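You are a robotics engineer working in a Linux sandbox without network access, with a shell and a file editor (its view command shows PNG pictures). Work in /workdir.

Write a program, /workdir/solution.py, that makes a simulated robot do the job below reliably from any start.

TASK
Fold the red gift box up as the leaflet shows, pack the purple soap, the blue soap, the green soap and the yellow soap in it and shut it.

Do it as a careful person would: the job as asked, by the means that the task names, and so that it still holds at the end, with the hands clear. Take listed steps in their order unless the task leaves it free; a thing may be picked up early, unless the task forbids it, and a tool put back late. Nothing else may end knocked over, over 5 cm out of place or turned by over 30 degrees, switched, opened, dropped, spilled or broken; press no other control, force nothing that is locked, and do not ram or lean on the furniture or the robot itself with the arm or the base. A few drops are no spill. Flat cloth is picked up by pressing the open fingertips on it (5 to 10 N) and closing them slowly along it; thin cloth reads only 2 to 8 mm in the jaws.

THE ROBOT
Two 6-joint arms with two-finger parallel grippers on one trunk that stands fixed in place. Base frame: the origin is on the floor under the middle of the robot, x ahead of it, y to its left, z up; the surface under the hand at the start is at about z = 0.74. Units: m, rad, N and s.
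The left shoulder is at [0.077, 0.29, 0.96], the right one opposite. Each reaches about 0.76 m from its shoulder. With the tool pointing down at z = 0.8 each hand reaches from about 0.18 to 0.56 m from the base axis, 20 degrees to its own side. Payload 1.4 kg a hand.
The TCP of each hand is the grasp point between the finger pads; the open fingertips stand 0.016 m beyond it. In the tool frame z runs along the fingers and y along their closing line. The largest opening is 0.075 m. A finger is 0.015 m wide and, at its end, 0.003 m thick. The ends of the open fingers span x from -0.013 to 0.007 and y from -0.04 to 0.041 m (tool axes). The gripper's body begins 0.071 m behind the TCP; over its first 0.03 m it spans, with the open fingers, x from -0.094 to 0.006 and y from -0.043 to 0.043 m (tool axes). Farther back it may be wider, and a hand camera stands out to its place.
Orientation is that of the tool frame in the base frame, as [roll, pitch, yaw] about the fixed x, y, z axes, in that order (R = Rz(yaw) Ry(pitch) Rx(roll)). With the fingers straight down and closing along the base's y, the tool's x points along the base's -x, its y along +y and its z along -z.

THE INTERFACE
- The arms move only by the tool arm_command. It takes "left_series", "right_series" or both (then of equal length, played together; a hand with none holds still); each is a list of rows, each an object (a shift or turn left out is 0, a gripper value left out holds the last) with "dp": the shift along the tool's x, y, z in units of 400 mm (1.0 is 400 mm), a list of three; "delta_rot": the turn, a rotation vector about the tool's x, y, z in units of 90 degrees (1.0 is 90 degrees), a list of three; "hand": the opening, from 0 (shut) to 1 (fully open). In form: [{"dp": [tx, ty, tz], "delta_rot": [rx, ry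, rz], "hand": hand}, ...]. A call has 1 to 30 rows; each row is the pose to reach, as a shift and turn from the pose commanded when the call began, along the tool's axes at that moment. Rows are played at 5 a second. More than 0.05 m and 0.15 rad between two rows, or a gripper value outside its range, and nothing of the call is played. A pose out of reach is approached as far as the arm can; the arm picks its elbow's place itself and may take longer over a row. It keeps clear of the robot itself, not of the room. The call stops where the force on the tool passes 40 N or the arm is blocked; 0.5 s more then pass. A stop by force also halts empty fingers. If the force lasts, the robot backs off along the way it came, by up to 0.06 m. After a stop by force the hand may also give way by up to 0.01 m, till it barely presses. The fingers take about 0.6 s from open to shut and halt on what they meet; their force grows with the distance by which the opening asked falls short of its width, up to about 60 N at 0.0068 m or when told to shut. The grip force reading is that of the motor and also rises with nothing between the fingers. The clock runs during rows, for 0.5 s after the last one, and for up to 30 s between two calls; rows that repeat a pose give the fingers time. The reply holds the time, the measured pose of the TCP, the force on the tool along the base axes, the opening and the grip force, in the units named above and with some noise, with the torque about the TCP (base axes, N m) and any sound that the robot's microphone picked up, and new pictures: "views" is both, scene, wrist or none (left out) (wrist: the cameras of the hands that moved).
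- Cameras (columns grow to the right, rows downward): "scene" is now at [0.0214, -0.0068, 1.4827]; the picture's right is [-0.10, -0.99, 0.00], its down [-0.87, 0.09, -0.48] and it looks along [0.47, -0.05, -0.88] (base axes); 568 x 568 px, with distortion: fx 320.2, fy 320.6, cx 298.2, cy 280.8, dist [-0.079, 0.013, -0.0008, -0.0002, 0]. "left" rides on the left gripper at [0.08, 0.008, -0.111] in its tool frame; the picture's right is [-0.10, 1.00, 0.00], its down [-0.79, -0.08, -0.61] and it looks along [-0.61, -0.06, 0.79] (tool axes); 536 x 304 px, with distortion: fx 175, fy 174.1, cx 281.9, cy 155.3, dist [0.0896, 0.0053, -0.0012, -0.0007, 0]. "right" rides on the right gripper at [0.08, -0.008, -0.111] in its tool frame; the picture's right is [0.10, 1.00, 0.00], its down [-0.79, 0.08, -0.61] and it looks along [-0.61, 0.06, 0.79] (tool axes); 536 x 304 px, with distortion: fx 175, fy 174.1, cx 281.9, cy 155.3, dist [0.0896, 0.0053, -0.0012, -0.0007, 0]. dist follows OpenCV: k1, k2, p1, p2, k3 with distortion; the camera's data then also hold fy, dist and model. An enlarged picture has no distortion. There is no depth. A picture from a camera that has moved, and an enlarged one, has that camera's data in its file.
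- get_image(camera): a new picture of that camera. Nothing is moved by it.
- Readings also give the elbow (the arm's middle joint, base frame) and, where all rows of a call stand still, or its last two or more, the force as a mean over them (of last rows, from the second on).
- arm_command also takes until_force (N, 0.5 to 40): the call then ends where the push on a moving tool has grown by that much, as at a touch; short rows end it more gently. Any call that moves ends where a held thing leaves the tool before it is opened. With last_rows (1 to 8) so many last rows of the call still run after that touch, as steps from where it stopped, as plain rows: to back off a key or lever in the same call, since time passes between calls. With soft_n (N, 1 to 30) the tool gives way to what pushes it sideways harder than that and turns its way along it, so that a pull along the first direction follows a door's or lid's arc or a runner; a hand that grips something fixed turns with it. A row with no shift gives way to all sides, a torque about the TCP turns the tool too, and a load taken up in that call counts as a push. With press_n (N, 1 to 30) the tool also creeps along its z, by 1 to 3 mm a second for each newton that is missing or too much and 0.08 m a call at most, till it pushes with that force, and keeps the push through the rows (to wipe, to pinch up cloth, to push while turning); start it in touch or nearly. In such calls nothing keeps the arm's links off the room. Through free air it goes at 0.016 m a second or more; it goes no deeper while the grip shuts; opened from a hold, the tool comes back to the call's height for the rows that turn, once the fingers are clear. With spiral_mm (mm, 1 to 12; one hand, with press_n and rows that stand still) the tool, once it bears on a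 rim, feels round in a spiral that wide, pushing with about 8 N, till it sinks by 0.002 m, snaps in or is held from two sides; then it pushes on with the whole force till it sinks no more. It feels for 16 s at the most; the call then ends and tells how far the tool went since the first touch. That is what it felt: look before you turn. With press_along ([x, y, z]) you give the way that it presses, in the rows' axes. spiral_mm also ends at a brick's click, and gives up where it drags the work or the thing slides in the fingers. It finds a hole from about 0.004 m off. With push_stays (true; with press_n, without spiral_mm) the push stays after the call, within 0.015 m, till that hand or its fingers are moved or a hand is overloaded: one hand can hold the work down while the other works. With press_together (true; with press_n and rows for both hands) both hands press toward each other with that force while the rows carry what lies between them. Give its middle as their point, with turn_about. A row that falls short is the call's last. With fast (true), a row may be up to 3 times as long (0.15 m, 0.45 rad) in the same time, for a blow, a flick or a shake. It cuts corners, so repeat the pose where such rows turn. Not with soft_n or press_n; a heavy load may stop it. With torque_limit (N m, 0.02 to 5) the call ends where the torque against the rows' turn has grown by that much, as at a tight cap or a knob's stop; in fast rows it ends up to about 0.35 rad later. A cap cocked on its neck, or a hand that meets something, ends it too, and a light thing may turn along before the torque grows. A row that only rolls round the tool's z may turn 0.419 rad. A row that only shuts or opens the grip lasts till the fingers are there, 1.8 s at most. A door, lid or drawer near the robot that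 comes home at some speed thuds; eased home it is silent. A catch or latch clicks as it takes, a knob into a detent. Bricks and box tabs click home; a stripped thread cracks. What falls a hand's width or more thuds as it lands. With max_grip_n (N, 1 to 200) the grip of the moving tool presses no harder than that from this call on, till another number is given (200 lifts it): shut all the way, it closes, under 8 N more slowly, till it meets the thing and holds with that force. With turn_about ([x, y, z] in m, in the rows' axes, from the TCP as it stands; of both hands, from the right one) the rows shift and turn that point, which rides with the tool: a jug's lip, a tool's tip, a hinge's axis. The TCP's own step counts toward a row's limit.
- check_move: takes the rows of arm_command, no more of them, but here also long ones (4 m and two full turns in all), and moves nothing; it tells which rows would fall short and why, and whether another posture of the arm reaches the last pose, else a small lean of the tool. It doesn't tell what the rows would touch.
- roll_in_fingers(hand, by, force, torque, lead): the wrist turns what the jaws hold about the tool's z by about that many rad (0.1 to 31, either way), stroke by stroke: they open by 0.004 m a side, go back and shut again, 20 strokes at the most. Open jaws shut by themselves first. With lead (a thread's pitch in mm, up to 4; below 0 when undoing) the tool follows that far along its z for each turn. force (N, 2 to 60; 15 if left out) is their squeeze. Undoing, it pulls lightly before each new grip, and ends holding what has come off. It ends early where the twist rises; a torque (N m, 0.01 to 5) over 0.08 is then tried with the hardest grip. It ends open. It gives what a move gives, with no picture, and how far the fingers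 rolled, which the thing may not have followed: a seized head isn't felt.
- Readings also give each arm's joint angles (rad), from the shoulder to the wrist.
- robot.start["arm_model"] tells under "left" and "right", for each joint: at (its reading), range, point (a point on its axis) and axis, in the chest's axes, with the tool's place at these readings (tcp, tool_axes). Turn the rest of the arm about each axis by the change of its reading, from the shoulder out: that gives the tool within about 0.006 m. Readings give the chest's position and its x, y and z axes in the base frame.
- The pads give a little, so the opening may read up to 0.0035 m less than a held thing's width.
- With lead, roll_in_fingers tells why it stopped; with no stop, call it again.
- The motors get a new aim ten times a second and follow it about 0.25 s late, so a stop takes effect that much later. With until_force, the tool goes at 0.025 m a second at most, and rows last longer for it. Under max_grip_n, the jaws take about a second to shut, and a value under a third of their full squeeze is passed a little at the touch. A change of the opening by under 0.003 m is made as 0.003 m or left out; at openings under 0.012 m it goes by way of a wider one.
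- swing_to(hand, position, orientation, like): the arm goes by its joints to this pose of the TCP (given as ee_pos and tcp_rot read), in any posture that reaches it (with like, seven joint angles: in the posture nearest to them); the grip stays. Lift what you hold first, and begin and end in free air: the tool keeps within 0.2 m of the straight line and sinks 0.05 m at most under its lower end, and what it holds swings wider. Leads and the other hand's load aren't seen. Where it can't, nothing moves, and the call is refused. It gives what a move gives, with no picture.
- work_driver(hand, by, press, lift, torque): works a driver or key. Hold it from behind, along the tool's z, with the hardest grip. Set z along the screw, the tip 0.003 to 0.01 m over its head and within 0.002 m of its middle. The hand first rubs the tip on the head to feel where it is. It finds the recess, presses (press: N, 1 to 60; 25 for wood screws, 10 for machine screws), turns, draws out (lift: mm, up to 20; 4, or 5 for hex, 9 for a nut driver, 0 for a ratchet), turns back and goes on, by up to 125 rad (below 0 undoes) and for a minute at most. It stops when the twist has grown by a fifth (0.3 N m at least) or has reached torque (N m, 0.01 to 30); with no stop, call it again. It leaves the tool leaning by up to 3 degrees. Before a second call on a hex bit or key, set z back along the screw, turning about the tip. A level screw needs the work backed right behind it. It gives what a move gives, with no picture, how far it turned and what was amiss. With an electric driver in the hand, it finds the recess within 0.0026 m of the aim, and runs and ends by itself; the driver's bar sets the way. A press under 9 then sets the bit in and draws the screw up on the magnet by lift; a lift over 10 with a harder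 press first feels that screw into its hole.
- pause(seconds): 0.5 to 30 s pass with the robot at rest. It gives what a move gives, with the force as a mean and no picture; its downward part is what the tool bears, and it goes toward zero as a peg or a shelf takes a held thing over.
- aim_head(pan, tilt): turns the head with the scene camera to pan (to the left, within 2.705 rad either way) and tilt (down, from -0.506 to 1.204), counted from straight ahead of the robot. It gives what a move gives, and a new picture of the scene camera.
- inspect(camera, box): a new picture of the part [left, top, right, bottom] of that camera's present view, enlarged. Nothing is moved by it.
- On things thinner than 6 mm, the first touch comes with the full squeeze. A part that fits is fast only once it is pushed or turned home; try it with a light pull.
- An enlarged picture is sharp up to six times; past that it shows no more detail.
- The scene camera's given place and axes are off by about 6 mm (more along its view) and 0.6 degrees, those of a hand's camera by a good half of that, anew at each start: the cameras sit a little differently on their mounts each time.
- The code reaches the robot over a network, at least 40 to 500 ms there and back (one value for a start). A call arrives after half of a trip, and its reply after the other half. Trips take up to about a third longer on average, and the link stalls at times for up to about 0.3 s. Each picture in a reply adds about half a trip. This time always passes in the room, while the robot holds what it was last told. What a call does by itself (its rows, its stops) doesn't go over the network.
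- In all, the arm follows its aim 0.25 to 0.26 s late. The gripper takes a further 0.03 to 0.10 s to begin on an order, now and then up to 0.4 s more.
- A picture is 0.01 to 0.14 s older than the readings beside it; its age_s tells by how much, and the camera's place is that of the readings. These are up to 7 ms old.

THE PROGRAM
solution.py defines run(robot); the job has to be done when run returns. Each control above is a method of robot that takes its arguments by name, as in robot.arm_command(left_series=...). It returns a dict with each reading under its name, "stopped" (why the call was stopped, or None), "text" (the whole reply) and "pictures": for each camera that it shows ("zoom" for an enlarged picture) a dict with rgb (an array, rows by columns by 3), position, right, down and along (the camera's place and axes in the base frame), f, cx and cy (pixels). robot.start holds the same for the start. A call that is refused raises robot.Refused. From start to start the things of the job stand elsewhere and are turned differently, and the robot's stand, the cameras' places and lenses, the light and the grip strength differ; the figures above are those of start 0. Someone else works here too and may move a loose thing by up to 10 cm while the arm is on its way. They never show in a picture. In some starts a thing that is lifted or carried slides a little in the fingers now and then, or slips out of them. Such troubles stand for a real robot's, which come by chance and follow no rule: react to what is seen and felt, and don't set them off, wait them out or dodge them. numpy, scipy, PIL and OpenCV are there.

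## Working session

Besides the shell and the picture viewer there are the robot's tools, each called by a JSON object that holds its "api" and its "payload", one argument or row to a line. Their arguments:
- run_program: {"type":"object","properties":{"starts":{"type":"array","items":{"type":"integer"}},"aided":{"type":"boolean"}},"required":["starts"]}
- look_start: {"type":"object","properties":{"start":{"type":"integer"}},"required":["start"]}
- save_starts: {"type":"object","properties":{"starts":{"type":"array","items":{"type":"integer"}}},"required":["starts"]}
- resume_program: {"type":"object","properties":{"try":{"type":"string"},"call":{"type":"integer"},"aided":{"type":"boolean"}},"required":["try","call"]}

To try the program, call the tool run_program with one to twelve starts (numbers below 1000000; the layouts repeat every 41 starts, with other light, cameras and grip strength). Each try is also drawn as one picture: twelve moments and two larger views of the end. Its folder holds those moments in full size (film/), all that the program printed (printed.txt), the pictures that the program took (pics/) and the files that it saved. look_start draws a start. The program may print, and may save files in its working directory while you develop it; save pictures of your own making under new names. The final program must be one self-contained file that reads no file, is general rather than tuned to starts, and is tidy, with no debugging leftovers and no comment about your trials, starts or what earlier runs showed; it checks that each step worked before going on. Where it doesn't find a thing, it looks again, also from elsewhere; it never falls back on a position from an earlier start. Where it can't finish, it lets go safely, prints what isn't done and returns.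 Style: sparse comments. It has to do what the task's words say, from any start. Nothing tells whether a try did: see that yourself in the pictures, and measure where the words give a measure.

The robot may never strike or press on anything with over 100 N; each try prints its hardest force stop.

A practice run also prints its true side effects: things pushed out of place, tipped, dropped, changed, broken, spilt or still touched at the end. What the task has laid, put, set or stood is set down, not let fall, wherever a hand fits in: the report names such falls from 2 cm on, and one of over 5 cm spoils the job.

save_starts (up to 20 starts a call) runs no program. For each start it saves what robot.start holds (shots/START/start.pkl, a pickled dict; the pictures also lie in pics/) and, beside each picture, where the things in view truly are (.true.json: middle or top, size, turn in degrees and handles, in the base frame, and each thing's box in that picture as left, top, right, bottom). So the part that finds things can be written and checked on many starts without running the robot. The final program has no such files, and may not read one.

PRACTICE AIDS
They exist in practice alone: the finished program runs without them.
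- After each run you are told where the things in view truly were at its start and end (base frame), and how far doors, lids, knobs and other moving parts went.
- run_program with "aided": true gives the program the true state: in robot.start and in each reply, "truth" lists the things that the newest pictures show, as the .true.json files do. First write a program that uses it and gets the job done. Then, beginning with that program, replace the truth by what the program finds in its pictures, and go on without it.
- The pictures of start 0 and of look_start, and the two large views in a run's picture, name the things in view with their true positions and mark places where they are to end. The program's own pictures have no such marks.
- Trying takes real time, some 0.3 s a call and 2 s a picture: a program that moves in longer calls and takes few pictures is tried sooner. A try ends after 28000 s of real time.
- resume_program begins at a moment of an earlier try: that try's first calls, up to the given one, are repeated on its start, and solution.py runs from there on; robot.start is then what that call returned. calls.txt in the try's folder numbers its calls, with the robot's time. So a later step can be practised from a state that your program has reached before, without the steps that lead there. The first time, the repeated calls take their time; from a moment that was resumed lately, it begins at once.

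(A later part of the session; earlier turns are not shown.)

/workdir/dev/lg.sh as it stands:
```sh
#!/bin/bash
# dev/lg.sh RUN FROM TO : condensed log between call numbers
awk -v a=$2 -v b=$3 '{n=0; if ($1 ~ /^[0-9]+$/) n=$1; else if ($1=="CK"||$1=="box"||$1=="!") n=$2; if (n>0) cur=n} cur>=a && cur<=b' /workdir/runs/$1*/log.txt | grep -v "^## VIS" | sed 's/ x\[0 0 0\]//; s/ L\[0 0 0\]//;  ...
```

View /workdir/pics/m.png

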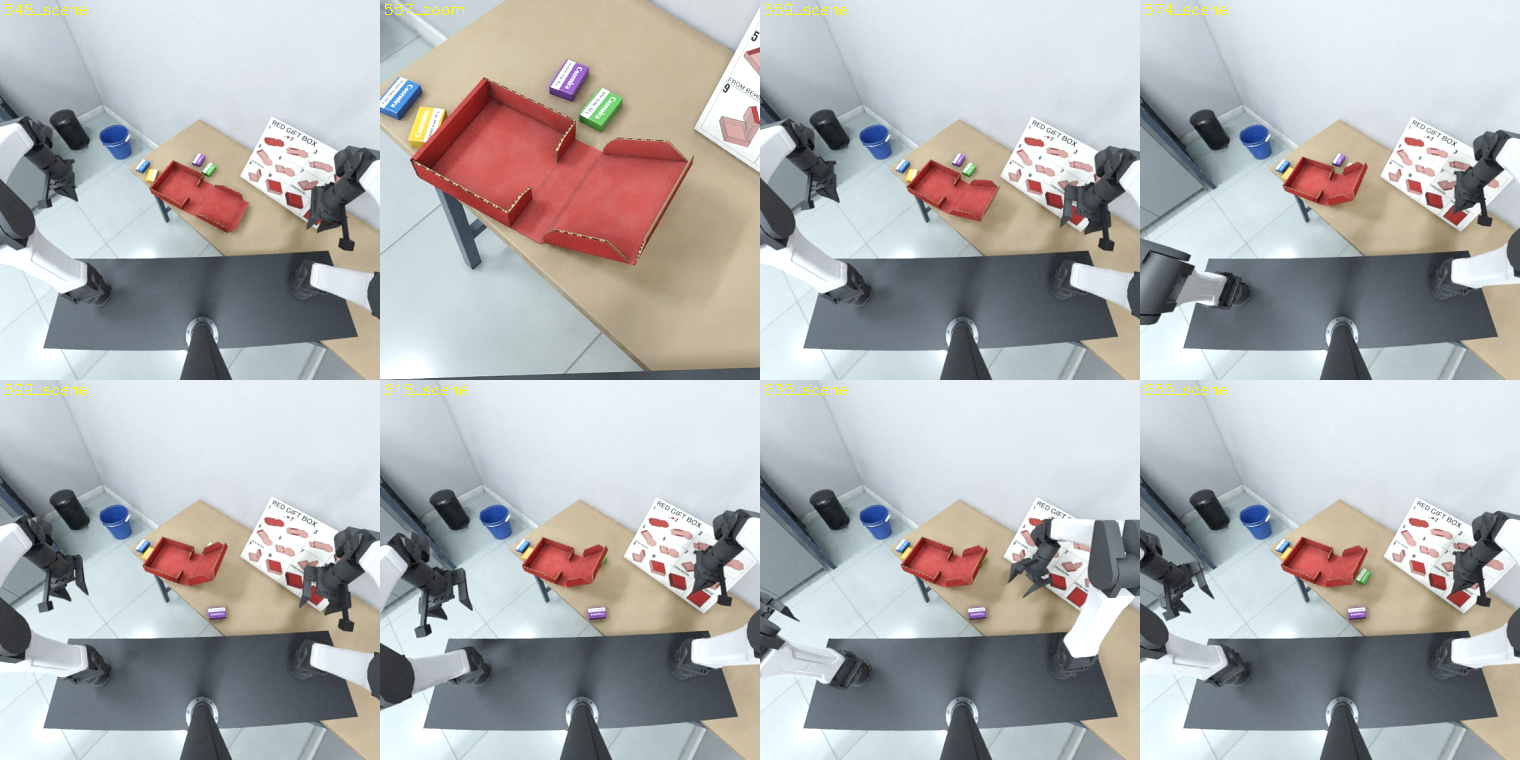

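```bash
cd /workdir; cat runs/099_start129/printed.txt | cut -c1-900; grep -E "^ *(box|job|plan|tow|drag|!|carry|soap|draw|survey)" runs/099_start129*/log.txt | sed 's/  */ /g; s/front [0-9/]* rim [0-9/]* inner [0-9/]* //; s/(the readings.*//' | cut -c1-200 | tail -75
```

```text
cal9 cal10 plan pkL(3) pkL(2) pkL(5) dra dra dra side+R=84 tow side-R=78 fe+L=76 tow VIS[be--18/-50 flap0/-38] tow VIS[be--19/-50 flap0/-38] fe-R=-12 VIS[be--18/-50 flap0/-38] fe-R=76 VIS[be--19/-50 flap0/-38] frontR=0,1,3 VIS[be--21/-50 flap0/-38] tow VIS[flap0/-39] tow VIS[flap0/-34] frontL !303:stop=2,3,6 VIS[flap0/-34] frontL=40,6,14 VIS[flap0/-34] rollL=52,15,31 VIS[flap0/-34] rollL !360:slip !361:slip prs !368:click, click=92,85,93 VIS[flap0/-33] be+R !389:stop=-18 VIS[flap0/-33] be+R=-17 VIS[flap0/-33] tow VIS[flap0/-38] be+L=89 VIS[flap0/-38] tow VIS[flap0/-34] tow VIS[flap0/-33] be-L=-18 VIS[flap0/-33] be-L=-17 VIS[flap0/-33] be-L=-17 VIS[flap0/-33] be-R=61 VIS[flap0/-32] tow VIS[flap0/-32] be-L=95 VIS[flap0/-32] wing+R=72 VIS[flap0/-9] wing+R=91 VIS[flap0/-9] tow wing-L=62 VIS[flap0/-9] wing-L=89 VIS[flap0/-9] flapR=57 lidR=20,6 backR !676:stop=10,26 backR !690:the right fore=2
 box 308 141,-124,-10 moved [1. 0.] 0.1 err [2. 0.] 0.4 [0.18] back 0/3 lid 0/2 flap 0/-34 side+ 80/80 fe+ 75 be+ -32/-31 side- 80/80 fe- 78 be- -28/-31
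 job front left z [-0.34 0.24 -0.91] x [ 0.9 0.1 -0.3] p [ 0. -159.] | pin [ 6. 65.] [ 0.01 -0.07 -1. ] from 2,3,6
 box 327 142,-125,-11 moved [-1. 0.] -0.3 err [2. 0.] 0.2 [0.18] back 0/3 lid 0/2 flap 0/-34 side+ 78/78 fe+ 77/76 be+ -32/-31 side- 82/81 fe- 79/77 be- -28/-32
 job front left z [-0.64 0. -0.77] x [ 0.8 0. -0.6] p [ 46. -83.] | pin [16. 69.] [ 0.08 -0.21 -0.98] from 40,6,14
 box 346 141,-125,-11 moved [0. 1.] -0.1 err [ 3. -0.] 0.0 [0.16] back 0/3 lid 0/2 flap 0/-34 side+ 81/82 fe+ 83/81 be+ -32/-31 side- 83/82 fe- 82 be- -34/-38
 job front left z [-0.64 0. -0.77] x [ 0.8 0. -0.6] p [ 46. -84.] | pin [27. 63.] [ 0.11 -0.21 -0.97] from 52,15,31
 ! 360 stopped in row 5 (left hand): the held thing left the tool; the commanded pose is now the measured one
 ! 361 stopped in row 4 (left hand): the held thing left the tool; the commanded pose is now the measured one
 ! 368 heard: click, click
 box 375 140,-122,-11 moved [ 2. -3.] -0.6 err [2. 1.] 0.5 [0.26] back 0/3 lid 0/2 flap 0/-33 side+ 88/89 fe+ 93/90 be+ -32/-31 side- 91/89 fe- 85 be- -34/-38
 job back ear+ right z [ 0.17 -0.3 -0.94] x [-0.1 0.9 -0.3] p [ 81. 124.] | pin [ 61. -38.] [ 0.03 0.11 -0.99] from -32
 ! 389 stopped in row 2 (right hand): the force on the tool passed its limit at 42 N 
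 box 394 158,-108,3 moved [-19. -13.] 14.1 err [ 2. -1.] 0.6 [0.22] back 0/3 lid 0/2 flap 0/-33 side+ 90/92 fe+ 90 be+ -18/-15 side- 91/89 fe- 90 be- -36/-38
 job back ear+ right z [-0.04 -0.04 -1. ] x [ 0.2 -1. 0. ] p [ 73. 123.] | pin [ 47. -33.] [ 0.01 0.27 -0.96] from -18
 box 409 172,-92,16 moved [-18. -12.] 13.4 err [ 1. -1.] 0.0 [0.16] back 0/3 lid 0/2 flap 0/-33 side+ 91/92 fe+ 90/90 be+ -17/-15 side- 89/89 fe- 90 be- -37/-38
 tow_box 172,-92,16 -> 95,167,-135
 box 417 93,168,-135 moved [-0. 2.] 0.3 err [ 2. -0.] 0.0 [0.03] flap 0/-38 side+ 91 fe+ 90 be+ -16/-15 side- 89 fe- 90 be- -39/-38
 job back ear+ left z [ 0.12 -0.17 -0.98] x [-0.5 0.8 -0.2] p [ 71. 118.] | pin [-56. -5.] [ 0.14 0.22 -0.96] from -16
 box 430 93,168,-135 moved [0. 0.] 0.0 err [ 2. -0.] 0.1 [0.03] flap 0/-38 side+ 91 fe+ 90 be+ 89/89 side- 89 fe- 90 be- -39/-38
 tow_box 93,168,-135 -> 95,168,11
 box 437 122,170,-27 moved [-1. -3.] -0.4 err [4. 1.] 0.2 [0.09] back 0 lid 0/3 flap 0/-34 side+ 91/91 fe+ 90/90 be+ 84/89 side- 90 fe- 90 be- -36
 tow_box 122,170,-27 -> 93,166,12
 box 442 91,167,12 moved [ 1. -1.] 0.1 err [2. 1.] 0.5 [0.14] back 0 lid 0/2 flap 0/-33 side+ 91/91 fe+ 90/90 be+ 84 side- 91 fe- 90/90 be- -35
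 job back ear- left z [ 0.09 0.2 -0.98] x [-0.6 -0.7 -0.2] p [-85. 118.] | pin [41. 57.] [-0.22 -0.21 -0.95] from -35
 box 456 94,165,9 moved [-2. 3.] -2.3 err [3. 1.] 0.1 [0.16] flap 0/-33 side+ 90/91 fe+ 90/90 be+ 84/89 side- 92/92 fe- 90/90 be- -18
 job back ear- left z [-0.02 0.16 -0.99] x [ 0. -1. -0.2] p [-75. 125.] | pin [-18. 45.] [-0.46 -0.17 -0.87] from -18
 box 470 94,167,8 moved [-0. -2.] -1.3 err [3. 1.] -0.1 [0.16] flap 0/-33 side+ 90/91 fe+ 90/90 be+ 84/89 side- 93/92 fe- 90/90 be- -17
 job back ear- left z [-0.15 -0.12 -0.98] x [ 0.5 0.9 -0.2] p [-72. 122.] | pin [36. 27.] [-0.34 -0.18 -0.92] from -17
 box 484 92,162,5 moved [2. 4.] -3.3 err [3. 1.] 0.6 [0.16] back 0 lid 0/2 flap 0/-33 side+ 90/91 fe+ 90/90 be+ 84 side- 92 fe- 90/90 be- -17
 job back ear- right z [-0.29 -0.45 -0.84] x [ 0.8 0.3 -0.5] p [-81. 113.] | pin [-22. -40.] [-0.01 0.22 -0.98] from -17
 box 500 74,175,-6 moved [ 19. -11.] -10.4 err [3. 1.] 0.2 [0.17] flap 0/-32 side+ 91/91 fe+ 90/90 be+ 84/88 side- 92/92 fe- 90/90 be- 61/63
 tow_box 74,175,-6 -> 95,175,23
 box 506 93,173,23 moved [3. 1.] 0.4 err [3. 1.] 0.6 [0.13] flap 0/-32 side+ 90/91 fe+ 90/90 be+ 86/88 side- 91/92 fe- 90/90 be- 59/60
 job back ear- left z [-0.06 0.05 -1. ] x [-0.9 -0.4 0. ] p [-47. 92.] | pin [44. 16.] [-0.28 -0.16 -0.95] from 59
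 box 523 94,174,23 moved [-1. -0.] 0.4 err [3. 1.] -0.0 [0.14] flap 0/-32 side+ 90/91 fe+ 90/90 be+ 85/88 side- 89/89 fe- 90/90 be- 95/98
 job wing+ right z [-0.05 0. -1. ] x [ 0. -1. 0.] p [ 98. 230.] | pin [ 13. 230.] [ 0.41 0.51 -0.75] from 0
 box 558 96,176,23 moved [-3. -1.] 0.1 err [ 3. -1.] 0.1 [0.02] flap 0/-9 side+ 91/91 fe+ 90/90 be+ 87/88 wing+ 72 side- 89/89 fe- 90/90 be- 97/98
 job wing+ right z [-0.23 0. -0.97] x [0. 1. 0.] p [ 81. 208.] | pin [-39. 203.] [ 0.26 0.63 -0.73] from 72
 box 574 95,177,23 moved [ 0. -0.] -0.0 err [ 3. -1.] 0.0 [0.01] flap 0/-9 side+ 91/91 fe+ 90/90 be+ 88/88 wing+ 91 side- 89/89 fe- 90/90 be- 97/98
 tow_box 95,177,23 -> 145,267,-22
 box 580 145,267,-22 moved [ 0. -1.] 0.4 err [ 3. -2.] -0.4 [0.03] back 0/1 side+ 91/91 fe+ 90/90 be+ 89/88 wing+ 91 side- 89/89 fe- 90/90 be- 98/98
 job wing- left z [ 0.04 0.34 -0.94] x [-0. 0.9 0.3] p [-98. 208.] | pin [ 41. 202.] [ 0.03 -0.27 -0.96] from 0
 box 612 141,268,-22 moved [4. 1.] 0.1 err [ 3. -2.] -0.2 [0.02] flap 0/-9 side+ 91/91 fe+ 90/90 be+ 89/88 wing+ 91/91 side- 89 fe- 90/90 be- 99 wing- 62
 job wing- left z [ 0.12 0. -0.99] x [0. 1. 0.] p [-80. 230.] | pin [ -5. 214.] [-0.5 -0.28 -0.82] from 62
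 box 629 142,268,-22 moved [-0. -0.] 0.0 err [ 3. -2.] -0.2 [0.03] flap 0/-9 side+ 91/91 fe+ 90/90 be+ 89/88 wing+ 91/91 side- 89 fe- 90/90 be- 99 wing- 89
 job flap right z [ 0.17 -0.04 -0.98] x [1. 0. 0.2] p [ 0. 308.] | pin [-18. 147.] [-0.24 0.32 -0.92] from 0
 box 660 142,268,-22 moved [ 0. -1.] -0.0 err [ 3. -1.] -0.2 [0.04] flap 57 side+ 91/91 fe+ 90/90 be+ 89/88 wing+ 91 side- 88/89 fe- 90/90 be- 98/98 wing- 90
 job lid right z [ 0.17 -0.52 -0.84] x [1. 0.1 0.1] p [ 0. 270.] | pin [ -8. -53.] [ 0.02 0.03 -1. ] from 0,57
 box 669 142,270,-22 moved [-0. -1.] 0.1 err [ 3. -1.] -0.2 [0.02] back 6/7 lid 20 flap 56 side+ 91/91 fe+ 90/90 be+ 88/88 wing+ 91/91 side- 88/89 fe- 90/90 be- 97 wing- 90
 job back right z [ 0.17 -0.82 -0.55] x [-1. -0.1 -0.1] p [-40. 163.] | pin [ 18. -20.] [-0.08 0.01 -1. ] from 6,20
 ! 676 stopped in row 2 (right hand): the force on the tool passed its limit at 40 N 
 box 682 154,274,-14 moved [-10. -7.] 7.4 err [ 3. -1.] 0.3 [0.03] back 10 lid 26 flap 57 side+ 91/91 fe+ 90/90 be+ 87/88 wing+ 91/91 side- 89 fe- 90 be- 96 wing- 88
 job back right z [ 0. -0.83 -0.56] x [1. 0. 0.] p [ 0. 158.] | pin [-10. -5.] [ 0.07 -0.03 -1. ] from 10,26
 ! 690 the right forearm leant on something, up to 6 N
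 box 695 155,278,-14 moved [ 0. -4.] 0.3 err [ 3. -1.] -0.4 [0.03] back 20/20 lid 24 flap 58 side+ 91/91 fe+ 90/90 be+ 87/88 wing+ 91/91 side- 88/89 fe- 90/90 be- 96 wing- 89
 box 697 155,278,-14 moved [ 0. -0.] 0.0 err [ 3. -1.] -0.4 [0.03] back 19/20 lid 24 flap 59 side+ 91/91 fe+ 90/90 be+ 87/88 wing+ 91/91 side- 88/89 fe- 90/90 be- 96 wing- 89
 carry purple left 341,116,-41 -> 106,250,-14 leans 28 28 tip 0
 box 707 155,279,-14 moved [-0. -0.] 0.1 err [ 3. -0.] -0.3 [0.01] back 19/19 lid 23 flap 59 side+ 91/91 fe+ 90/90 be+ 84/84 wing+ 91/91 side- 88/89 fe- 90/90 be- 96 wing- 89
 box 708 155,279,-14 moved [-0. -0.] -0.0 err [ 3. -0.] -0.3 [0.03] back 19/19 lid 23 flap 59 side+ 91/91 fe+ 90/90 be+ 84/84 wing+ 91/91 side- 88/89 fe- 90/90 be- 96 wing- 89
 carry blue left 309,255,-179 -> 123,314,166 leans 14 18 tip 12
 soap purple 111,256,-88 moved 8 err [8. 8. 0.] -73 []
 box 720 155,279,-14 moved [ 0. -0.] 0.0 err [3. 0.] -0.3 [0.03] back 19/19 lid 22 flap 59 side+ 92/91 fe+ 90/90 be+ 83/84 wing+ 91/91 side- 88/89 fe- 90/90 be- 96 wing- 89
 box 721 155,279,-14 moved [-0. -0.] 0.0 err [3. 0.] -0.3 [0.04] back 18/19 lid 23 flap 59 side+ 92/91 fe+ 90/90 be+ 83/84 wing+ 92/91 side- 88/89 fe- 90/90 be- 96 wing- 88
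 carry green left 401,198,-10 -> 185,232,-14 leans 28 19 tip 9
 soap purple 111,257,-86 moved 0 err [7. 8. 0.] -72 []
 box 733 155,279,-14 moved [-0. 0.] -0.0 err [3. 0.] -0.3 [0.03] back 18/19 lid 23 flap 59 side+ 92/91 fe+ 90/90 be+ 83/84 wing+ 91/91 side- 88/89 fe- 90/90 be- 96 wing- 88
 box 734 155,279,-14 moved [ 0. -0.] 0.0 err [3. 1.] -0.2 [0.03] back 18/19 lid 23 flap 59 side+ 92/91 fe+ 90/90 be+ 83/84 wing+ 91/91 side- 88/89 fe- 90/90 be- 96 wing- 88
 carry yellow left 401,357,-175 -> 200,295,166 leans 30 30 tip 12
 soap purple 110,258,-22 moved 2 err [ 6. 10. 0.] -8 []
 box 742 155,279,-14 moved [-0. 1.] -0.1 err [3. 0.] -0.3 [0.04] back 19 lid 23 flap 59 side+ 91/91 fe+ 90/90 be+ 84/84 wing+ 91 side- 88 fe- 90/90 be- 96 wing- 88
 carry yellow left 401,357,6 -> 200,294,-14 leans 30 30 tip 12
 soap purple 110,258,-28 moved 0 err [5. 9. 0.] -13 []
 soap yellow 213,291,-19 moved 13 err [ 4. -1. 0.] -0 []
 box 754 156,279,-14 moved [-0. -1.] 0.0 err [3. 0.] -0.3 [0.03] back 19/19 lid 23 flap 59 side+ 91/91 fe+ 90/90 be+ 84/84 wing+ 91/91 side- 88/89 fe- 90/90 be- 96 wing- 88
 tow_box 156,279,-14 -> 145,234,-11
```

```bash
cd /workdir; grep -E "^ *(box|job|plan|tow|drag|!|carry|draw|survey)" runs/099_start129*/log.txt | sed 's/  */ /g; s/front [0-9/]* rim [0-9/]* inner [0-9/]* //; s/(the readings.*//' | cut -c1-330 | head -26;  tail -22 runs/099_start129*/log.txt | cut -c1-200; cat src/d_room.py
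```

```text
survey edge 257 0.0 deep 538 ends -844 401 leaflet 353 -228 skew [ 2. -4. -9. -2. -6. 1.] world [ 5. -0. 0. 0. 0. 5.]
 box 9 123,-193,5 moved [ 0. -0.] -0.0 err [-0. 0.] -0.0 [0.06] 
plan [('side+', '170,-58,5'), ('side-', '145,-58,-45'), ('fe+', '145,-58,-45'), ('fe-', '95,167,-135'), ('front', '95,167,-135'), ('inner', '95,167,-135'), ('be+', '95,167,-135'), ('be-', '245,302,-45'), ('wing+', '245,302,-45'), ('wing-', '245,302,-45'), ('flap', '245,302,-45'), ('lid', '220,212,-34'), ('back', '220,212,-34'), 
 carry yellow left 78,110,-70 -> 402,360,6 leans 35 35 tip 0
 carry green left 173,73,-13 -> 402,200,-9 leans 35 35 tip 0
 carry purple left 278,61,-52 -> 342,120,-43 leans 28 28 tip 0
 drag_blank 123,-193,5 -> 170,-58,5
 draw right [ 47. 135. -0.] lean 2
 box 102 160,-75,3 moved [11. 16.] -2.2 err [1. 0.] -0.2 [0.02] 
 drag_blank 160,-75,3 -> 180,-41,7
 draw right [20. 34. -0.] lean 2
 box 113 178,-45,2 moved [2. 4.] -5.0 err [ 1. -0.] 0.1 [0.03] 
 drag_blank 178,-45,2 -> 171,-54,10
 draw right [-7. -9. -0.] lean 2
 box 123 175,-51,3 moved [-4. -4.] -7.7 err [ 1. -0.] -0.7 [0.05] 
 job side+ right z [-0.04 -0.17 -0.98] x [-0. 1. -0.2] p [107. 0.] | pin [ 12. -24.] [ 0.26 0.75 -0.61] from 0
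 box 157 177,-51,3 moved [-2. 0.] 0.3 err [ 1. -1.] -0.4 [0.05] side+ 84/84 fe+ -38/-37 be+ -36/-37
 tow_box 177,-51,3 -> 145,-58,-45
 box 163 145,-57,-44 moved [ 1. -1.] 0.5 err [ 1. -1.] -0.8 [0.02] side+ 85/84 fe+ -38/-37 be+ -37/-37
 job side- right z [ 0.04 -0.17 -0.98] x [ 0. 1. -0.2] p [-107. 35.] | pin [-12. 18.] [-0.65 0.48 -0.6 ] from 0
 box 194 144,-56,-45 moved [1. 0.] -0.4 err [ 2. -1.] -0.2 [0.02] side+ 85/84 fe+ -38 be+ -38/-37 side- 78/79 fe- -18 be- -17/-17
 job front ear+ left z [-0.46 -0.09 -0.88] x [-0.3 0.9 0.1] p [ 89. -128.] | pin [18. 54.] [-0.04 -0.01 -1. ] from -38
 box 208 144,-56,-45 moved [0. 0.] -0.0 err [ 2. -1.] -0.2 [0.03] side+ 77 fe+ 76 be+ -36/-37 side- 78/79 fe- -18 be- -18/-17
 tow_box 144,-56,-45 -> 95,167,-135
 box 216 108,164,-134 moved [ 7. -11.] 0.9 err [ 4. -0.] -0.4 [0.03] flap 0/-38 side+ 77 fe+ 73 be+ -33/-30 side- 74 fe- -15 be- -18/-50
 tow_box 108,164,-134 -> 82,170,-136
    pack(rig)
    ~~~~^^^^^
  File "solution.py", line 2500, in pack
    make_room(rig, names)
    ~~~~~~~~~^^^^^^^^^^^^
  File "solution.py", line 2486, in make_room
    move_box(rig, places[max(options)[1]])
    ~~~~~~~~^^^^^^^^^^^^^^^^^^^^^^^^^^^^^^
  File "solution.py", line 2125, in move_box
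    (tow_box if can_turn(rig.box) else drag_blank)(rig, nudged(goal, lag))
    ~~~~~~~~~~~~~~~~~~~~~~~~~~~~~~~~~~~~~~~~~~~~~~^^^^^^^^^^^^^^^^^^^^^^^^
  File "solution.py", line 2615, in <lambda>
    g=lambda *a,**k:f(old,*a,**k)
                    ~^^^^^^^^^^^^
  File "solution.py", line 2731, in _
    def _(old,s,goal,_name=_name): checkpoint(s,_name); log('  ',_name,edge_xy(s,s.box.T),'->',edge_xy(s,goal)); BRIEF.append(_name[:3]); old(s,goal)
                                                                                                                                          ~~~^^^^^^^^
  File "solution.py", line 2110, in tow_box
    raise Failed("no hand can move the box")
<run_path>.Failed: no hand can move the box

CK 754 end t=2494 clock=1505
SOAP = MM * np.array([68, 44, 21])
TOP = pose([0, 0, TABLE - 0.1]), np.array([2, 2, 0.1])
PLATE = pose([0.054, 0, 0.815]), np.array([0.114, 0.41, 0.042])
MOUNTS = [(pose([0.06, y, 0.9]), np.array([0.05, 0.05, 0.06])) for y in (-0.3, 0.3)]
ROBOT_BLOCKS = [PLATE, (pose([0, 0, 0.8]), np.array([0.045, 0.045, 0.75]))] + MOUNTS


def distances(P, blocks):
    """Signed distance of each point to the nearest block."""
    points = P.reshape(-1, 3).T
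    near = np.ones(points.shape[1])
    for T, half in blocks:
        x, y, z = np.abs(T[:3, :3].T @ points - (T[:3, 3] @ T[:3, :3])[:, None]) - half[:, None]
        outside = np.sqrt(np.maximum(x, 0) ** 2 + np.maximum(y, 0) ** 2 + np.maximum(z, 0) ** 2)
        near = np.minimum(near, outside + np.minimum(np.maximum(np.maximum(x, y), z), 0))
    return near.reshape(P.shape[:-1])


def apart(P, radii, Q, others):
    d = dot(P, P)[..., None] + dot(Q, Q)[..., None, :] - 2 * P @ np.swapaxes(Q, -1, -2)
    return (np.sqrt(np.maximum(d, 0)) - radii[:, None] - others).min((-1, -2))


def off_things(P, blocks, touching):
    """Room between a hand or arm and these blocks. With touching, the fingertips may meet them."""
    spare = distances(P, blocks) - RADII[:P.shape[-2]]
    spare[..., N_FINGERS:] -= 0.006
    if touching:
        spare[..., ENDS] = 1
    return spare.min(-1)


def off_itself(P):
    body = (distances(P[..., :-4, :], ROBOT_BLOCKS) - RADII[:-4] - 0.006).min(-1)
    return np.minimum(body, apart(P[..., :N_HAND, :], RADII[:N_HAND], P[..., -7:, :], RADII[-7:]) - 0.005)


def off_arm(P, other):
    return apart(P, RADII, other, RADII) - 0.008


class Room:
    """What the arms have to keep clear of. The edge's x axis points onto the table."""

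    def __init__(self):
        self.edge, self.deep, self.ends = None, None, None
        self.fixtures, self.leaflet = [], []
        self.soaps = {}

    def depth(self, P):
        """How far these points are from falling off the table."""
        x, y, _ = np.moveaxis(apply(inv(self.edge), P), -1, 0)
        return np.minimum.reduce([x, self.deep - x, y - self.ends[0], self.ends[1] - y])

    def soap_blocks(self, without=()):
        return [(T, SOAP / 2) for name, T in self.soaps.items() if name not in without]

    def off_fixtures(self, P):
        return (distances(P, self.fixtures) - RADII - 0.015).min(-1)

    def clearance(self, P, box=None, others=(), without=(), touching=False):
        things = [TOP] + (box.blocks(without) if box else []) + self.soap_blocks(without)
        return np.minimum.reduce([off_things(P, things, touching), self.off_fixtures(P), off_itself(P)]
                                 + [off_arm(P, other) for other in others])


def find_way(start, goal, spare, margin, rng):
    """A list of postures from start to goal between which nothing is in the way, or None."""
    margin = min(margin, spare(np.array([start, goal])).min() - 0.001)

    def free(a, b):
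        steps = int(np.abs((b - a) * [1, 1, 0.7, 0.6, 0.5, 0.3]).max() / 0.02) + 2
        return (spare(np.linspace(a, b, steps)) > margin).all()

    low = np.maximum(np.minimum(start, goal) - 0.7, LOW + 0.1)
    high = np.minimum(np.maximum(start, goal) + 0.7, HIGH - 0.1)
    low[2], low[4], high[4] = max(low[2], 0.6), max(low[4], 0.35), min(high[4], 2.8)
    if free(start, goal):
        return [start, goal]
    trees = [[[start]], [[goal]]]
    for attempt in range(500):
        mine, theirs = trees[attempt % 2], trees[1 - attempt % 2]
        aim = rng.uniform(low, high)
        way = min(mine, key=lambda w: np.linalg.norm(w[-1] - aim))
        aim = way[-1] + (aim - way[-1]) * min(1, rng.uniform(0.2, 0.8) / np.linalg.norm(aim - way[-1]))
        if not free(way[-1], aim):
            continue
        mine.append(way + [aim])
        back = min(theirs, key=lambda w: np.linalg.norm(w[-1] - aim))
        if free(aim, back[-1]):
            way = (way + [aim] + back[::-1])[::-1 if attempt % 2 else 1]
            short = way[:1]
            while len(way) > 1:
                way = way[next(i for i in range(len(way) - 1, 0, -1) if i == 1 or free(way[0], way[i])):]
                short.append(way[0])
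            return short
    return None


def poses_along(arm, way, step):
    path = []
    for a, b in zip(way, way[1:]):
        poses = arm.at(np.linspace(a, b, 80))
        last = poses[0]
        for this, following in zip(poses, poses[1:]):
            d = gap(last, following)
            if np.linalg.norm(d[:3]) > step or np.linalg.norm(d[3:]) > 0.14:
                path.append(this)
                last = this
        path.append(poses[-1])
    return path
```

```bash
cd /workdir; for s in 127 133 134 136 141 142 140; do echo == $s; awk '/job front .* from [3-9][0-9],/{p=1} /press (left|right)/{p=0} /^  box/{p=0} p' runs/099_start$s/log.txt | sed 's/ x\[0 0 0\]//; s/ L\[[-0-9 ]*\]//; s/  */ /g; s/ t-\?[0-9]*//g; s/ g[0-9]* / /; s/| e\[[-0-9 ]*\]//; s/ F\[[-0-9 ]*\]//' | cut -c1-110 | head -9; done
```

```text
== 127
 job front left z [-0.5 0. -0.87] x [ 0.9 0. -0.5] p [ 46. -83.] | pin [-25. 57.] [ 0.2 0.05 -0.98] from 39,6,
 346 4 39,6,14 w60 e[0 1 1]  F[-1 0 17]
 347 11 88,10,94 w56 e[-17 -22 13]  F[-2 -1 28]
 348 11 88,10,94 w58 e[-17 -24 11] x[-3 0 -7]  F[-3 4 24]
 349 11 88,10,94 w58 e[-18 -23 11] x[-4 0 -7]  F[-5 -1 24]
 350 11 88,10,94 w58 e[-18 -23 11] x[-4 0 -7]  F[-5 0 22]
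 351 13 88,11,108 w54 e[-16 -23 14] x[-4 0 -7]  F[-4 2 21]
 352 13 88,11,108 w54 e[-16 -23 14] x[-3 0 -7]  F[-4 2 22]
 353 13 88,11,108 w54 e[-16 -22 14] x[-3 0 -7]  F[-4 4 22]
== 133
 job front left z [-0.64 0. -0.77] x [ 0.8 0. -0.6] p [ 46. -83.] | pin [-45. 17.] [ 0.02 -0.2 -0.98] from 40,
 273 4 40,5,11 w60 e[1 -1 3]  F[0 -1 13]
 274 11 88,10,94 w56 e[-12 -27 13]  F[0 0 24]
 275 11 88,10,94 w56 e[-13 -28 9] x[-5 0 -7]  F[-5 1 24]
 276 11 88,10,94 w56 e[-13 -28 9] x[-5 0 -6]  F[-5 1 24]
 277 11 88,10,94 w56 e[-13 -28 9] x[-5 0 -6]  F[-5 2 23]
 278 13 88,11,108 w56 e[-14 -30 15] x[-5 0 -6]  F[-5 -1 20]
 279 13 88,11,108 w56 e[-14 -30 15] x[-5 0 -7]  F[-6 -1 20]
 280 13 88,11,108 w56 e[-14 -30 15] x[-5 0 -7]  F[-5 -2 20]
== 134
 job front left z [-0.34 0. -0.94] x [ 0.9 0. -0.3] p [ 46. -83.] | pin [-10. 48.] [ 0.16 -0.24 -0.96] from 40
 283 4 40,6,14 w60 e[0 0 -1]  F[-2 0 11]
 284 11 88,10,94 w57 e[-1 0 2]  F[-1 -1 21]
 285 13 88,11,108 w54 e[-1 0 6] x[-1 0 -3]  F[-2 0 23]
 286 15 88,12,120 w48 e[1 -1 5] x[-2 1 -8]  F[-3 -1 21]
 287 17 89,15,128 w42 e[1 3 6] x[-2 1 -8]  F[-2 0 22]
 288 19 90,22,130 w35 e[-5 12 5] x[-2 0 -8]  F[-2 -1 22]
 289 19 90,22,130 w35 e[-4 9 1] x[-2 -1 -8]  F[-2 -2 21]
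 290 19 90,22,130 w35 e[-4 7 0] x[-1 -3 -7]  F[-2 -3 21]
== 136
 job front left z [-0.34 0. -0.94] x [ 0.9 0. -0.3] p [ 46. -83.] | pin [-6. 48.] [ 0.4 -0.34 -0.85] from 40,6
 300 4 40,6,14 w60 e[3 2 2]  F[0 2 10]
 301 4 40,6,14 w60 e[-2 -2 -2]  F[-1 1 10]
 302 11 88,10,94 w57 e[2 0 2]  F[-3 -1 20]
 303 13 88,11,108 w54 e[1 0 6] x[-1 0 -3]  F[-3 -1 21]
 304 15 88,12,120 w48 e[2 1 6] x[-2 0 -8]  F[-6 0 22]
 305 17 89,15,128 w42 e[0 5 5] x[-2 0 -8]  F[-5 0 22]
 306 19 90,22,130 w36 e[-1 7 1] x[-2 -1 -8]  F[-4 1 23]
 307 21 90,32,130 w28 e[-1 7 0] x[-1 -1 -8]  F[-3 -2 20]
== 141
 job front left z [-0.5 0. -0.87] x [ 0.9 0. -0.5] p [ 23. -83.] | pin [12. 38.] [ 0.51 -0.23 -0.83] from 40,5
 297 4 40,5,12 w60 e[-3 0 0]  F[-2 -1 9]
 298 11 88,10,94 w57 e[-1 -1 5]  F[-4 -2 23]
 299 13 88,11,108 w54 e[-3 0 8] x[-3 1 -6]  F[-3 0 19]
 300 15 88,12,120 w48 e[-10 9 9] x[-3 0 -7]  F[-5 0 22]
 301 15 88,12,120 w48 e[-10 8 6] x[-3 0 -7]  F[-4 -1 20]
 302 15 88,12,120 w48 e[-9 6 3] x[-3 -1 -7]  F[-4 -2 19]
 303 15 88,12,120 w48 e[-9 4 2] x[-2 -3 -7]  F[-4 -3 20]
 304 17 89,15,128 w43 e[-9 5 5] x[-1 -4 -6]  F[-1 -4 19]
== 142
 job front left z [-0.34 0. -0.94] x [ 0.9 0. -0.3] p [ 46. -83.] | pin [-61. 65.] [ 0.04 -0.13 -0.99] from 41
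 233 4 41,7,16 w60 e[-1 -2 2]  F[1 1 5]
 234 11 88,10,94 w60 e[1 1 7]  F[1 0 17]
 235 13 88,11,108 w54 e[0 2 9] x[-1 1 -6]  F[-3 -1 18]
 236 13 88,11,108 w54 e[0 1 5] x[-2 1 -8]  F[-4 -2 19]
 237 15 88,12,120 w48 e[0 3 7] x[-2 1 -8]  F[-3 -2 18]
 238 17 89,15,128 w42 e[-1 8 6] x[-2 0 -8]  F[-3 0 19]
 239 17 89,15,128 w42 e[-1 6 1] x[-2 0 -8]  F[-4 -2 20]
 240 19 90,22,130 w35 e[-1 4 2] x[-2 -1 -8]  F[-3 -2 18]
== 140
 job front left z [-0.5 0. -0.87] x [ 0.9 0. -0.5] p [ 46. -83.] | pin [-1. 42.] [ 0.06 -0.36 -0.93] from 39,7
 307 4 39,7,17 w60 e[-1 2 1]  F[-1 1 15]
 308 11 88,10,94 w57 e[-3 -1 5]  F[-2 1 26]
 309 13 88,11,108 w54 e[-3 -3 11] x[-2 0 -4]  F[-3 1 24]
 310 13 88,11,108 w54 e[-3 -3 8] x[-4 0 -7]  F[-5 -1 22]
 311 15 88,12,120 w48 e[-8 2 9] x[-4 0 -7]  F[-5 0 22]
 312 15 88,12,120 w48 e[-11 6 3] x[-3 0 -7]  F[-4 1 22]
 313 15 88,12,120 w48 e[-10 4 1] x[-2 -2 -7]  F[-2 -3 21]
 314 17 89,15,128 w43 e[-10 5 4] x[-1 -3 -6]  F[-1 -2 23]
```

```bash
cd /workdir; grep -E "^ *(box|job|plan|tow|drag|!|carry|draw|survey|soap)" runs/099_start138*/log.txt | sed 's/  */ /g; s/front [0-9/]* rim [0-9/]* inner [0-9/]* //; s/(the readings.*//' | grep -E "carry|soap|survey|draw" | cut -c1-130 | head -24; bash dev/lg.sh 099_start140 425 470 150 | awk 'NR<3 || NR>14' | head -24; grep -n "def search_angles" -A32 src/f_see.py
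```

```text
survey edge 197 -45.8 deep 533 ends -441 805 leaflet 340 185 skew [ -6. 4. -10. 7. 4. 0.] world [ -1. 5. 0. 0. 0. -15.]
 soap blue 137,553,-99 moved 1000 err [-7. -1. 0.] -5 []
 soap green 280,538,23 moved 1000 err [-2. -1. 0.] 1 []
 soap purple 51,419,-93 moved 1000 err [-3. -3. 0.] 0 []
 soap yellow 166,697,51 moved 1000 err [-5. -1. 0.] 1 []
 carry purple left 51,419,-93 -> 42,512,122 leans 0 0 tip 0
 soap purple 48,509,-59 moved 7 err [-3. -2. 0.] 1 []
 carry green left 279,538,23 -> 42,612,16 leans 49 49 tip 0
 soap green 336,589,24 moved 76 err [-3. -0. 0.] 1 []
 carry purple left 48,509,-58 -> 42,532,-56 leans 0 0 tip 0
 carry purple left 44,532,-55 -> 135,435,4 leans 14 14 tip 0
 carry blue left 140,555,-94 -> 214,440,-176 leans 30 28 tip 0
 soap blue 222,445,13 moved 9 err [ 2. -0. 0.] 5 []
 soap purple 151,434,4 moved 16 err [ 10. -12. 0.] 0 []
 carry blue left 222,444,13 -> 218,375,4 leans 28 28 tip 0
 soap purple 144,421,-23 moved 14 err [ -4. -16. 0.] -26 []
 carry yellow left 167,698,-129 -> 215,439,-177 leans 49 40 tip 9
 soap purple 144,424,-18 moved 3 err [ -2. -14. 0.] -21 []
CK 425 before wing-
job wing- right z [ 0.04 -0.17 -0.98] x [ 0. 1. -0.2] p [-98. 252.] | pin [ 16. 256.] [-0.59 -0.53 -0.61] from 0
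443 52 55 w40 g2 e[-1 1 -1] L[4 0 0] x[0 0 5] F[-3 1 -5] | e[1 -1 0] F[-1 1 18]
444 53 70 w35 g2 e[-3 1 2] L[3 0 0] x[0 0 6] F[-4 3 -3] | e[2 -1 0] F[-1 0 19]
445 54 85 w30 g3 e[-8 1 3] L[4 0 -1] x[0 0 4] F[-9 -4 0] | e[1 1 0] F[2 0 19]
446 54 85 w30 g2 e[-1 0 3] L[4 0 -1] x[2 -1 2] F[-4 4 2] | e[1 2 0] F[4 -1 20]
447 55 100 w30 g2 e[8 -1 -3] L[5 0 -2] x[2 -1 -1] F[-6 -4 3] | e[2 1 0] F[4 -2 18]
448 56 114 w30 g2 e[6 -1 -3] L[5 0 -3] x[1 -1 2] F[-6 -2 2] | e[2 1 0] F[0 1 19]
449 57 127 w30 g2 e[1 -1 -1] L[4 0 -5] x[0 0 4] F[-5 -3 5] | e[2 0 1] F[-1 -1 18]
450 58 138 w30 g2 e[1 -1 1] L[4 0 -6] x[-1 0 5] F[-4 -4 5] | e[1 0 1] F[0 0 19]
451 59 148 w30 g1 e[0 -1 1] L[3 0 -6] x[-1 0 4] F[-2 1 6] | e[3 -1 -1] F[-1 2 20]
452 60 162 w30 g0 e[1 -1 0] L[2 0 -8] x[-1 0 3] F[0 -1 6] | e[3 -1 -1] F[-2 1 16]
454 61 deepest 172 true 167 d [ 4. -3.] w30 g2 e[1 -1 1] L[1 0 -13] x[-1 0 3] F[0 0 17] | e[2 -1 -1] F[-3 1 17]
455 72 100 w30 g0 e[2 -1 -3] F[1 1 -1] | e[1 -1 1] F[-3 2 -3]
! 457 heard: thud
## FAILED the box is not to be seen as it should stand
Traceback (most recent call last):
File "solution.py", line 2755, in run
try: MAIN(s); brief('DONE')
~~~~^^^
File "solution.py", line 2763, in <lambda>
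CHUNK=99; LOOK_AWAY=False; WATCH=1; ALSO=[]; MAIN=lambda s:do_the_job(s)
~~~~~~~~~~^^^
File "solution.py", line 2588, in do_the_job
170:def search_angles(match, box, names):
171-    """The few likeliest sets of angles for these panels."""
172-    step = (3, 6, 11)[len(names) - 1]
173-    grid = every(*[np.arange(-51 * ("ear" in name), 120 if len(names) == 1 else 100, step) for name in names]).T
174-    if "rim" in names:
175-        # Unless it is latched, the rolled wall springs well back.
176-        grid = grid[(grid[:, 0] > 70) | ((grid[:, 1] < 60) & (grid[:, 2] < 80))]
177-    boxes = [box] + [box.but(zip(names, angles)) for angles in grid]
178-    costs = match.costs(map(match.drawings, boxes), 4)
179-    costs[1:] += 0.3 * np.abs(grid - [box.angles[name] for name in names]).sum(1)
180-    return [boxes[k] for k in np.argsort(costs)[:len(names)]]
181-
182-
183-CHAINS = ("front", "rim", "inner"), ("back", "lid")
184-
185-
186-def fit_angles(match, box, earlier):
187-    groups = [next((chain for chain in CHAINS if name in chain), (name,)) for name in earlier]
188-    groups = sorted(set(groups), key=groups.index)
189-    for group in groups * min(len(groups), 2):
190-        box = match.best([fit_box(match, X, dict.fromkeys(group, 8), (8, 4)) for X in search_angles(match, box, group)])
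191-    loose = {name: 5 if name in earlier else 2 for name in CREASES if name in earlier or box.angles[name]}
192-    return fit_box(match, box, loose, (4, 2, 2))
193-
194-
195-def find_box(view, box, earlier):
196-    """The box as the view shows it, and how badly that fits. Some panels may still stand as they did earlier."""
197-    match = red_in(view)
198-    box = match.best([box.but(earlier), box])
199-    moved = match.best([fit_box(match, X, {}, (16, 8, 4)) for X in (box, search_box(view, box, np.arange(-4, 5) * 0.1))])
200-    unsure = earlier and np.abs(gap(box.T, moved.T) * [1, 1, 0, 0, 0, 0.2]).max() > 0.004
201-    box = match.best([fit_angles(match, X, earlier) for X in ([moved, box] if unsure else [moved])])
202-    # The rim is too narrow for its own angle to show.
```

```bash
cd /workdir; for s in 136 141; do echo == $s; awk '/job back (left|right)/{p=1} p' runs/099_start$s/log.txt | grep -E "^ *(carry|soap|offset|off|!|## [Ps]|tow|draw)" | sed 's/  */ /g; s/(the readings.*//' | cut -c1-120 | head -48; done
```

```text
== 136
 soap blue 49,588,-53 moved 1 err [-8. -1. 0.] -7 []
 carry blue left 49,588,-53 -> 170,393,-164 leans 28 28 tip 0
 offset [0. 0.] 0
 soap blue 190,399,15 moved 21 err [1. 0. 0.] 1 []
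## PKL(21)
 off [21. 1. 0.] -0
 carry blue left 192,399,15 -> 172,393,15 leans 18 14 tip 0
 offset [0. 0.] 0
 soap blue 191,384,19 moved 15 err [-0. -0. 0.] -3 []
## PKL(21)
 off [-16. 14. 0.] 4
 carry blue left 194,383,18 -> 174,393,15 leans 30 28 tip 0
 offset [0. 0.] 0
 soap blue 173,400,-133 moved 7 err [-1. 7. -1.] 25 [1]
## PKL(7)
 off [-1. -7. 0.] 32
 carry purple left 267,571,27 -> 149,483,10 leans 42 33 tip 9
 offset [ 2. -7.] -1
 soap blue 177,396,19 moved 35 err [-2. 1. -1.] -3 [1]
## PKL(3)
 off [-1. 3. -5.] 2
 carry blue left 178,396,19 -> 162,419,10 leans 14 14 tip 0
 offset [0. 0.] 0
 soap blue 156,422,-143 moved 6 err [-2. 7. -1.] 27 [1]
 soap purple 147,505,3 moved 25 err [-4. -1. 0.] 1 [1]
## PKL(6)
 off [ 5. -4. 0.] 26
 carry green left 303,451,17 -> 68,507,1 leans 36 26 tip 9
 offset [ 0. -5.] 1
 soap blue 161,417,4 moved 35 err [-2. -1. -1.] -6 [1]
 soap green 76,505,3 moved 8 err [-3. -1. 0.] 0 [1]
 soap purple 148,505,3 moved 26 err [-3. -1. 0.] 1 [1]
## PKL(8)
 off [-9. 2. -4.] 2
 carry blue left 161,417,4 -> 150,444,1 leans 14 14 tip 0
 offset [0. 0.] 0
 soap blue 147,450,26 moved 7 err [ 2. 7. -1.] 25 [1]
 soap green 78,535,-3 moved 30 err [-3. -1. 0.] 0 [1]
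 soap purple 149,529,-4 moved 24 err [-3. -0. 0.] 0 [1]
## PKL(7)
 off [ 3. -6. 0.] 25
 carry purple left 153,551,-10 -> 151,531,-5 leans 36 26 tip 9
 offset [0. 0.] 0
 soap blue 164,423,-7 moved 55 err [1. 1. 0.] -8 []
 soap green 89,515,-1 moved 50 err [-3. -1. 0.] 0 []
 soap purple 164,510,-8 moved 42 err [-4. 0. 0.] 1 []
## PKL(25)
 off [-16. 20. -3.] -3
== 141
 tow_box 249,416,6 -> 245,236,0
 carry purple right 103,377,9 -> 207,269,180 leans 11 0 tip 0
 offset [ 1. -2.] -0
## PKR(3)
 off [ 3. -1. 0.] 0
 carry blue left 77,538,-7 -> 287,203,-0 leans 49 49 tip 0
## soapgone
## PKL(395)
 off [ 210. -334. -3.] -6
 carry blue left 78,538,-7 -> 287,203,-0 leans 49 49 tip 0
## soapgone
## PKL(395)
 off [ 210. -334. -3.] -5
 carry green left 45,612,17 -> 287,203,-0 leans 49 49 tip 0
 offset [ 2. -4.] -2
 ! 563 stopped in row 5 (left hand): the held thing left the tool; the commanded pose is now the measured one
## PKL(471)
 off [ 244. -403. -3.] 18
 carry green left 43,607,18 -> 287,204,-0 leans 49 49 tip 0
 offset [ 2. -3.] -0
 soap yellow 172,612,8 moved 0 err [-4. -5. 0.] -1 []
## PKL(1)
 off [-1. 1. 0.] 2
 carry blue left 77,538,-6 -> 287,268,-0 leans 42 42 tip 0
 offset [0. 0.] 0
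 soap purple 220,267,-1 moved 10 err [ 5. -9. 0.] -1 []
## PKL(2)
 off [ 1. -0. 0.] 1
 carry yellow left 172,612,7 -> 206,203,-4 leans 42 27 tip 22
 offset [ 1. -6.] 2
 soap purple 222,268,-2 moved 3 err [ 8. -10. 0.] -3 []
 soap yellow 216,203,-4 moved 10 err [ 6. -11. 0.] -1 []
## PKL(10)
 off [-14. -3. -10.] -2
 tow_box 250,257,4 -> 120,426,11
```

```bash
cd /workdir; sed -n 208,294p src/f_see.py
```

```text
def wood_in(view, box):
    """Where the view shows the table's top, which has the colour that is seen around the blank."""
    blank = cv2.dilate(drawn(view, box), np.ones((5, 5))) > 0
    around = (cv2.dilate(np.uint8(blank), np.ones((41, 41))) > 0) & ~blank & (view.free > 0) & (view.tints[..., 1] > 0.08)
    tint, light = np.median(view.tints[around], 0), view.rgb[..., 0] / np.median(view.rgb[around, 0])
    share = view.tints @ tint / (tint @ tint)
    like = (np.abs(share - 1.3) < 0.75) & (np.linalg.norm(view.tints - share[..., None] * tint, axis=-1) < 0.1) & (light > 0.4)
    like = cv2.morphologyEx(np.uint8(like & ~blank) * view.free, cv2.MORPH_OPEN, np.ones((3, 3)))
    count, parts = cv2.connectedComponents(like)
    near = [k for k in range(1, count) if (around & (parts == k)).sum() > 30]
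    far = [k for k in range(1, count) if (parts == k).sum() > 300 and np.median(light[parts == k]) > 0.8]
    rim = (cv2.erode(like, np.ones((3, 3))) < like) & (cv2.erode(view.free * ~blank, np.ones((5, 5))) > 0)
    return np.isin(parts, near), np.isin(parts, near + far), rim


def find_table(view, box, room):
    """Notes the table's front edge and its size. Returns where the view shows its top."""
    near, wood, rim = wood_in(view, box)
    P, everywhere, rim = (view.on_plane(np.argwhere(mask)[:, ::-1], TABLE) for mask in (near, wood, rim & wood))

    def straightness(R):
        return sum((np.unique(np.floor(rim @ way / 0.005 + phase), return_counts=True)[1] ** 2).sum()
                   for way in R.T[:2] for phase in (0, 0.5))

    R = max(turn(np.arange(0, 90, 0.25)[:, None] * DEG * UP), key=straightness)
    R = min((R @ turn(k * np.pi / 2 * UP) for k in range(4)), key=lambda R: np.ptp(everywhere @ R[:, 0]) - 0.01 * (box.T[:3, 3] @ R[:, 0]))
    front, back = np.percentile(P @ R[:, 0], [0.05, 99.95])
    along = (everywhere @ R)[np.abs(everywhere @ R[:, 0] - (front + back) / 2) < (back - front) / 2, 1]
    room.edge, room.deep, room.ends = pose(R[:, 0] * (front + 0.003) + TABLE * UP, R), back - front, (along.min(), along.max())
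    return wood


def leaflet_block(foot, thickness):
    return foot @ pose(R=turn(34 * DEG * EY)) @ pose([thickness / 2, 0, 0.165]), np.array([thickness / 2, 0.21, 0.165])


def find_leaflet(view, box, room, wood):
    """The middle of the leaflet's foot, from the gap that it leaves in the table's top."""
    view.free *= (view.shape(apply(room.edge, every((0.1, room.deep - 0.01), room.ends, (0,)).T)) > 0) & (drawn(view, box) == 0)
    match = Match([view], [~wood])

    def draw(foot):
        return [view.shape(block_points(*leaflet_block(foot, 0.004)))]

    feet = room.edge @ pose(every(np.arange(0.2, room.deep - 0.08, 0.02), np.arange(*room.ends, 0.03), (0,)).T)
    foot = feet[np.argmin(match.costs(map(draw, feet), 4))]
    return slid(foot, match.fit(lambda x: draw(slid(foot, x)), np.array([0.03, 0.03, 0.03]), np.array([0.003, 0.003, 0.01]), (4, 2, 1)))


def level(T, height):
    return pose(np.r_[T[:2, 3], height + SOAP[2] / 2], frame(UP, T[:3, 0]))


def in_tray(box, T):
    return np.abs(apply(inv(box.T), T[:3, 3])[:2]).max() < 0.085


def find_soap(view, name, box, room, about=None):
    """Where the view shows this soap lying flat, and how badly that fits."""
    shown = cv2.morphologyEx(np.uint8(view.coloured(name)) * view.free, cv2.MORPH_OPEN, np.ones((2, 2)))
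    pixels = np.argwhere(shown)[:, ::-1]
    P = view.on_plane(pixels, TABLE + 0.8 * SOAP[2]) if len(pixels) else np.zeros((0, 3))
    likely = room.depth(P) > 0.012 if about is None else np.linalg.norm(P - about, axis=1) < 0.06
    area = likely * (np.linalg.norm(P - view.T[:3, 3], axis=1) / view.f[0]) ** 2
    if area.sum() < 0.15 * SOAP[0] * SOAP[1]:
        return None, np.inf
    middle = max(P[likely][spaced(likely.sum(), 40)], key=lambda p: area[np.linalg.norm(P - p, axis=1) < 0.04].sum())
    # Specks on the card's cut edges may look yellow.
    part = cv2.connectedComponents(shown)[1][shown > 0]
    near = (np.linalg.norm(P - middle, axis=1) < 0.075) & (np.bincount(part, area)[part] > 40 * MM ** 2)
    if not near.any():
        return None, np.inf
    shown[:] = 0
    fill_hull(shown, pixels[near], 1)
    middle = pose((P[near].min(0) + P[near].max(0)) / 2)
    match = Match([view.toward(middle[:3, 3], box)], [shown])

    def draw(T):
        return [view.shape(block_points(T, SOAP / 2 - 0.7 * MM))]

    options = [slid(level(middle, TABLE + 2 * HALF_CARD * in_tray(box, middle)), [0, 0, k * np.pi / 12]) for k in range(12)]
    size = np.sqrt(shown.sum() / 250)
    scales = [2 ** max(0, round(np.log2(size * k))) for k in (1.5, 0.75, 0.4)]
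    fits = [slid(T, match.fit(lambda x: draw(slid(T, x)), np.array([0.03, 0.03, 0.5]), np.array([0.003, 0.003, 0.1]) / size, scales))
            for T in np.array(options)[np.argsort(match.costs(map(draw, options), scales[0]))[:3]]]
    costs = match.costs(map(draw, fits), scales[-1])
    return fits[np.argmin(costs)], costs.min() / shown.sum()
```

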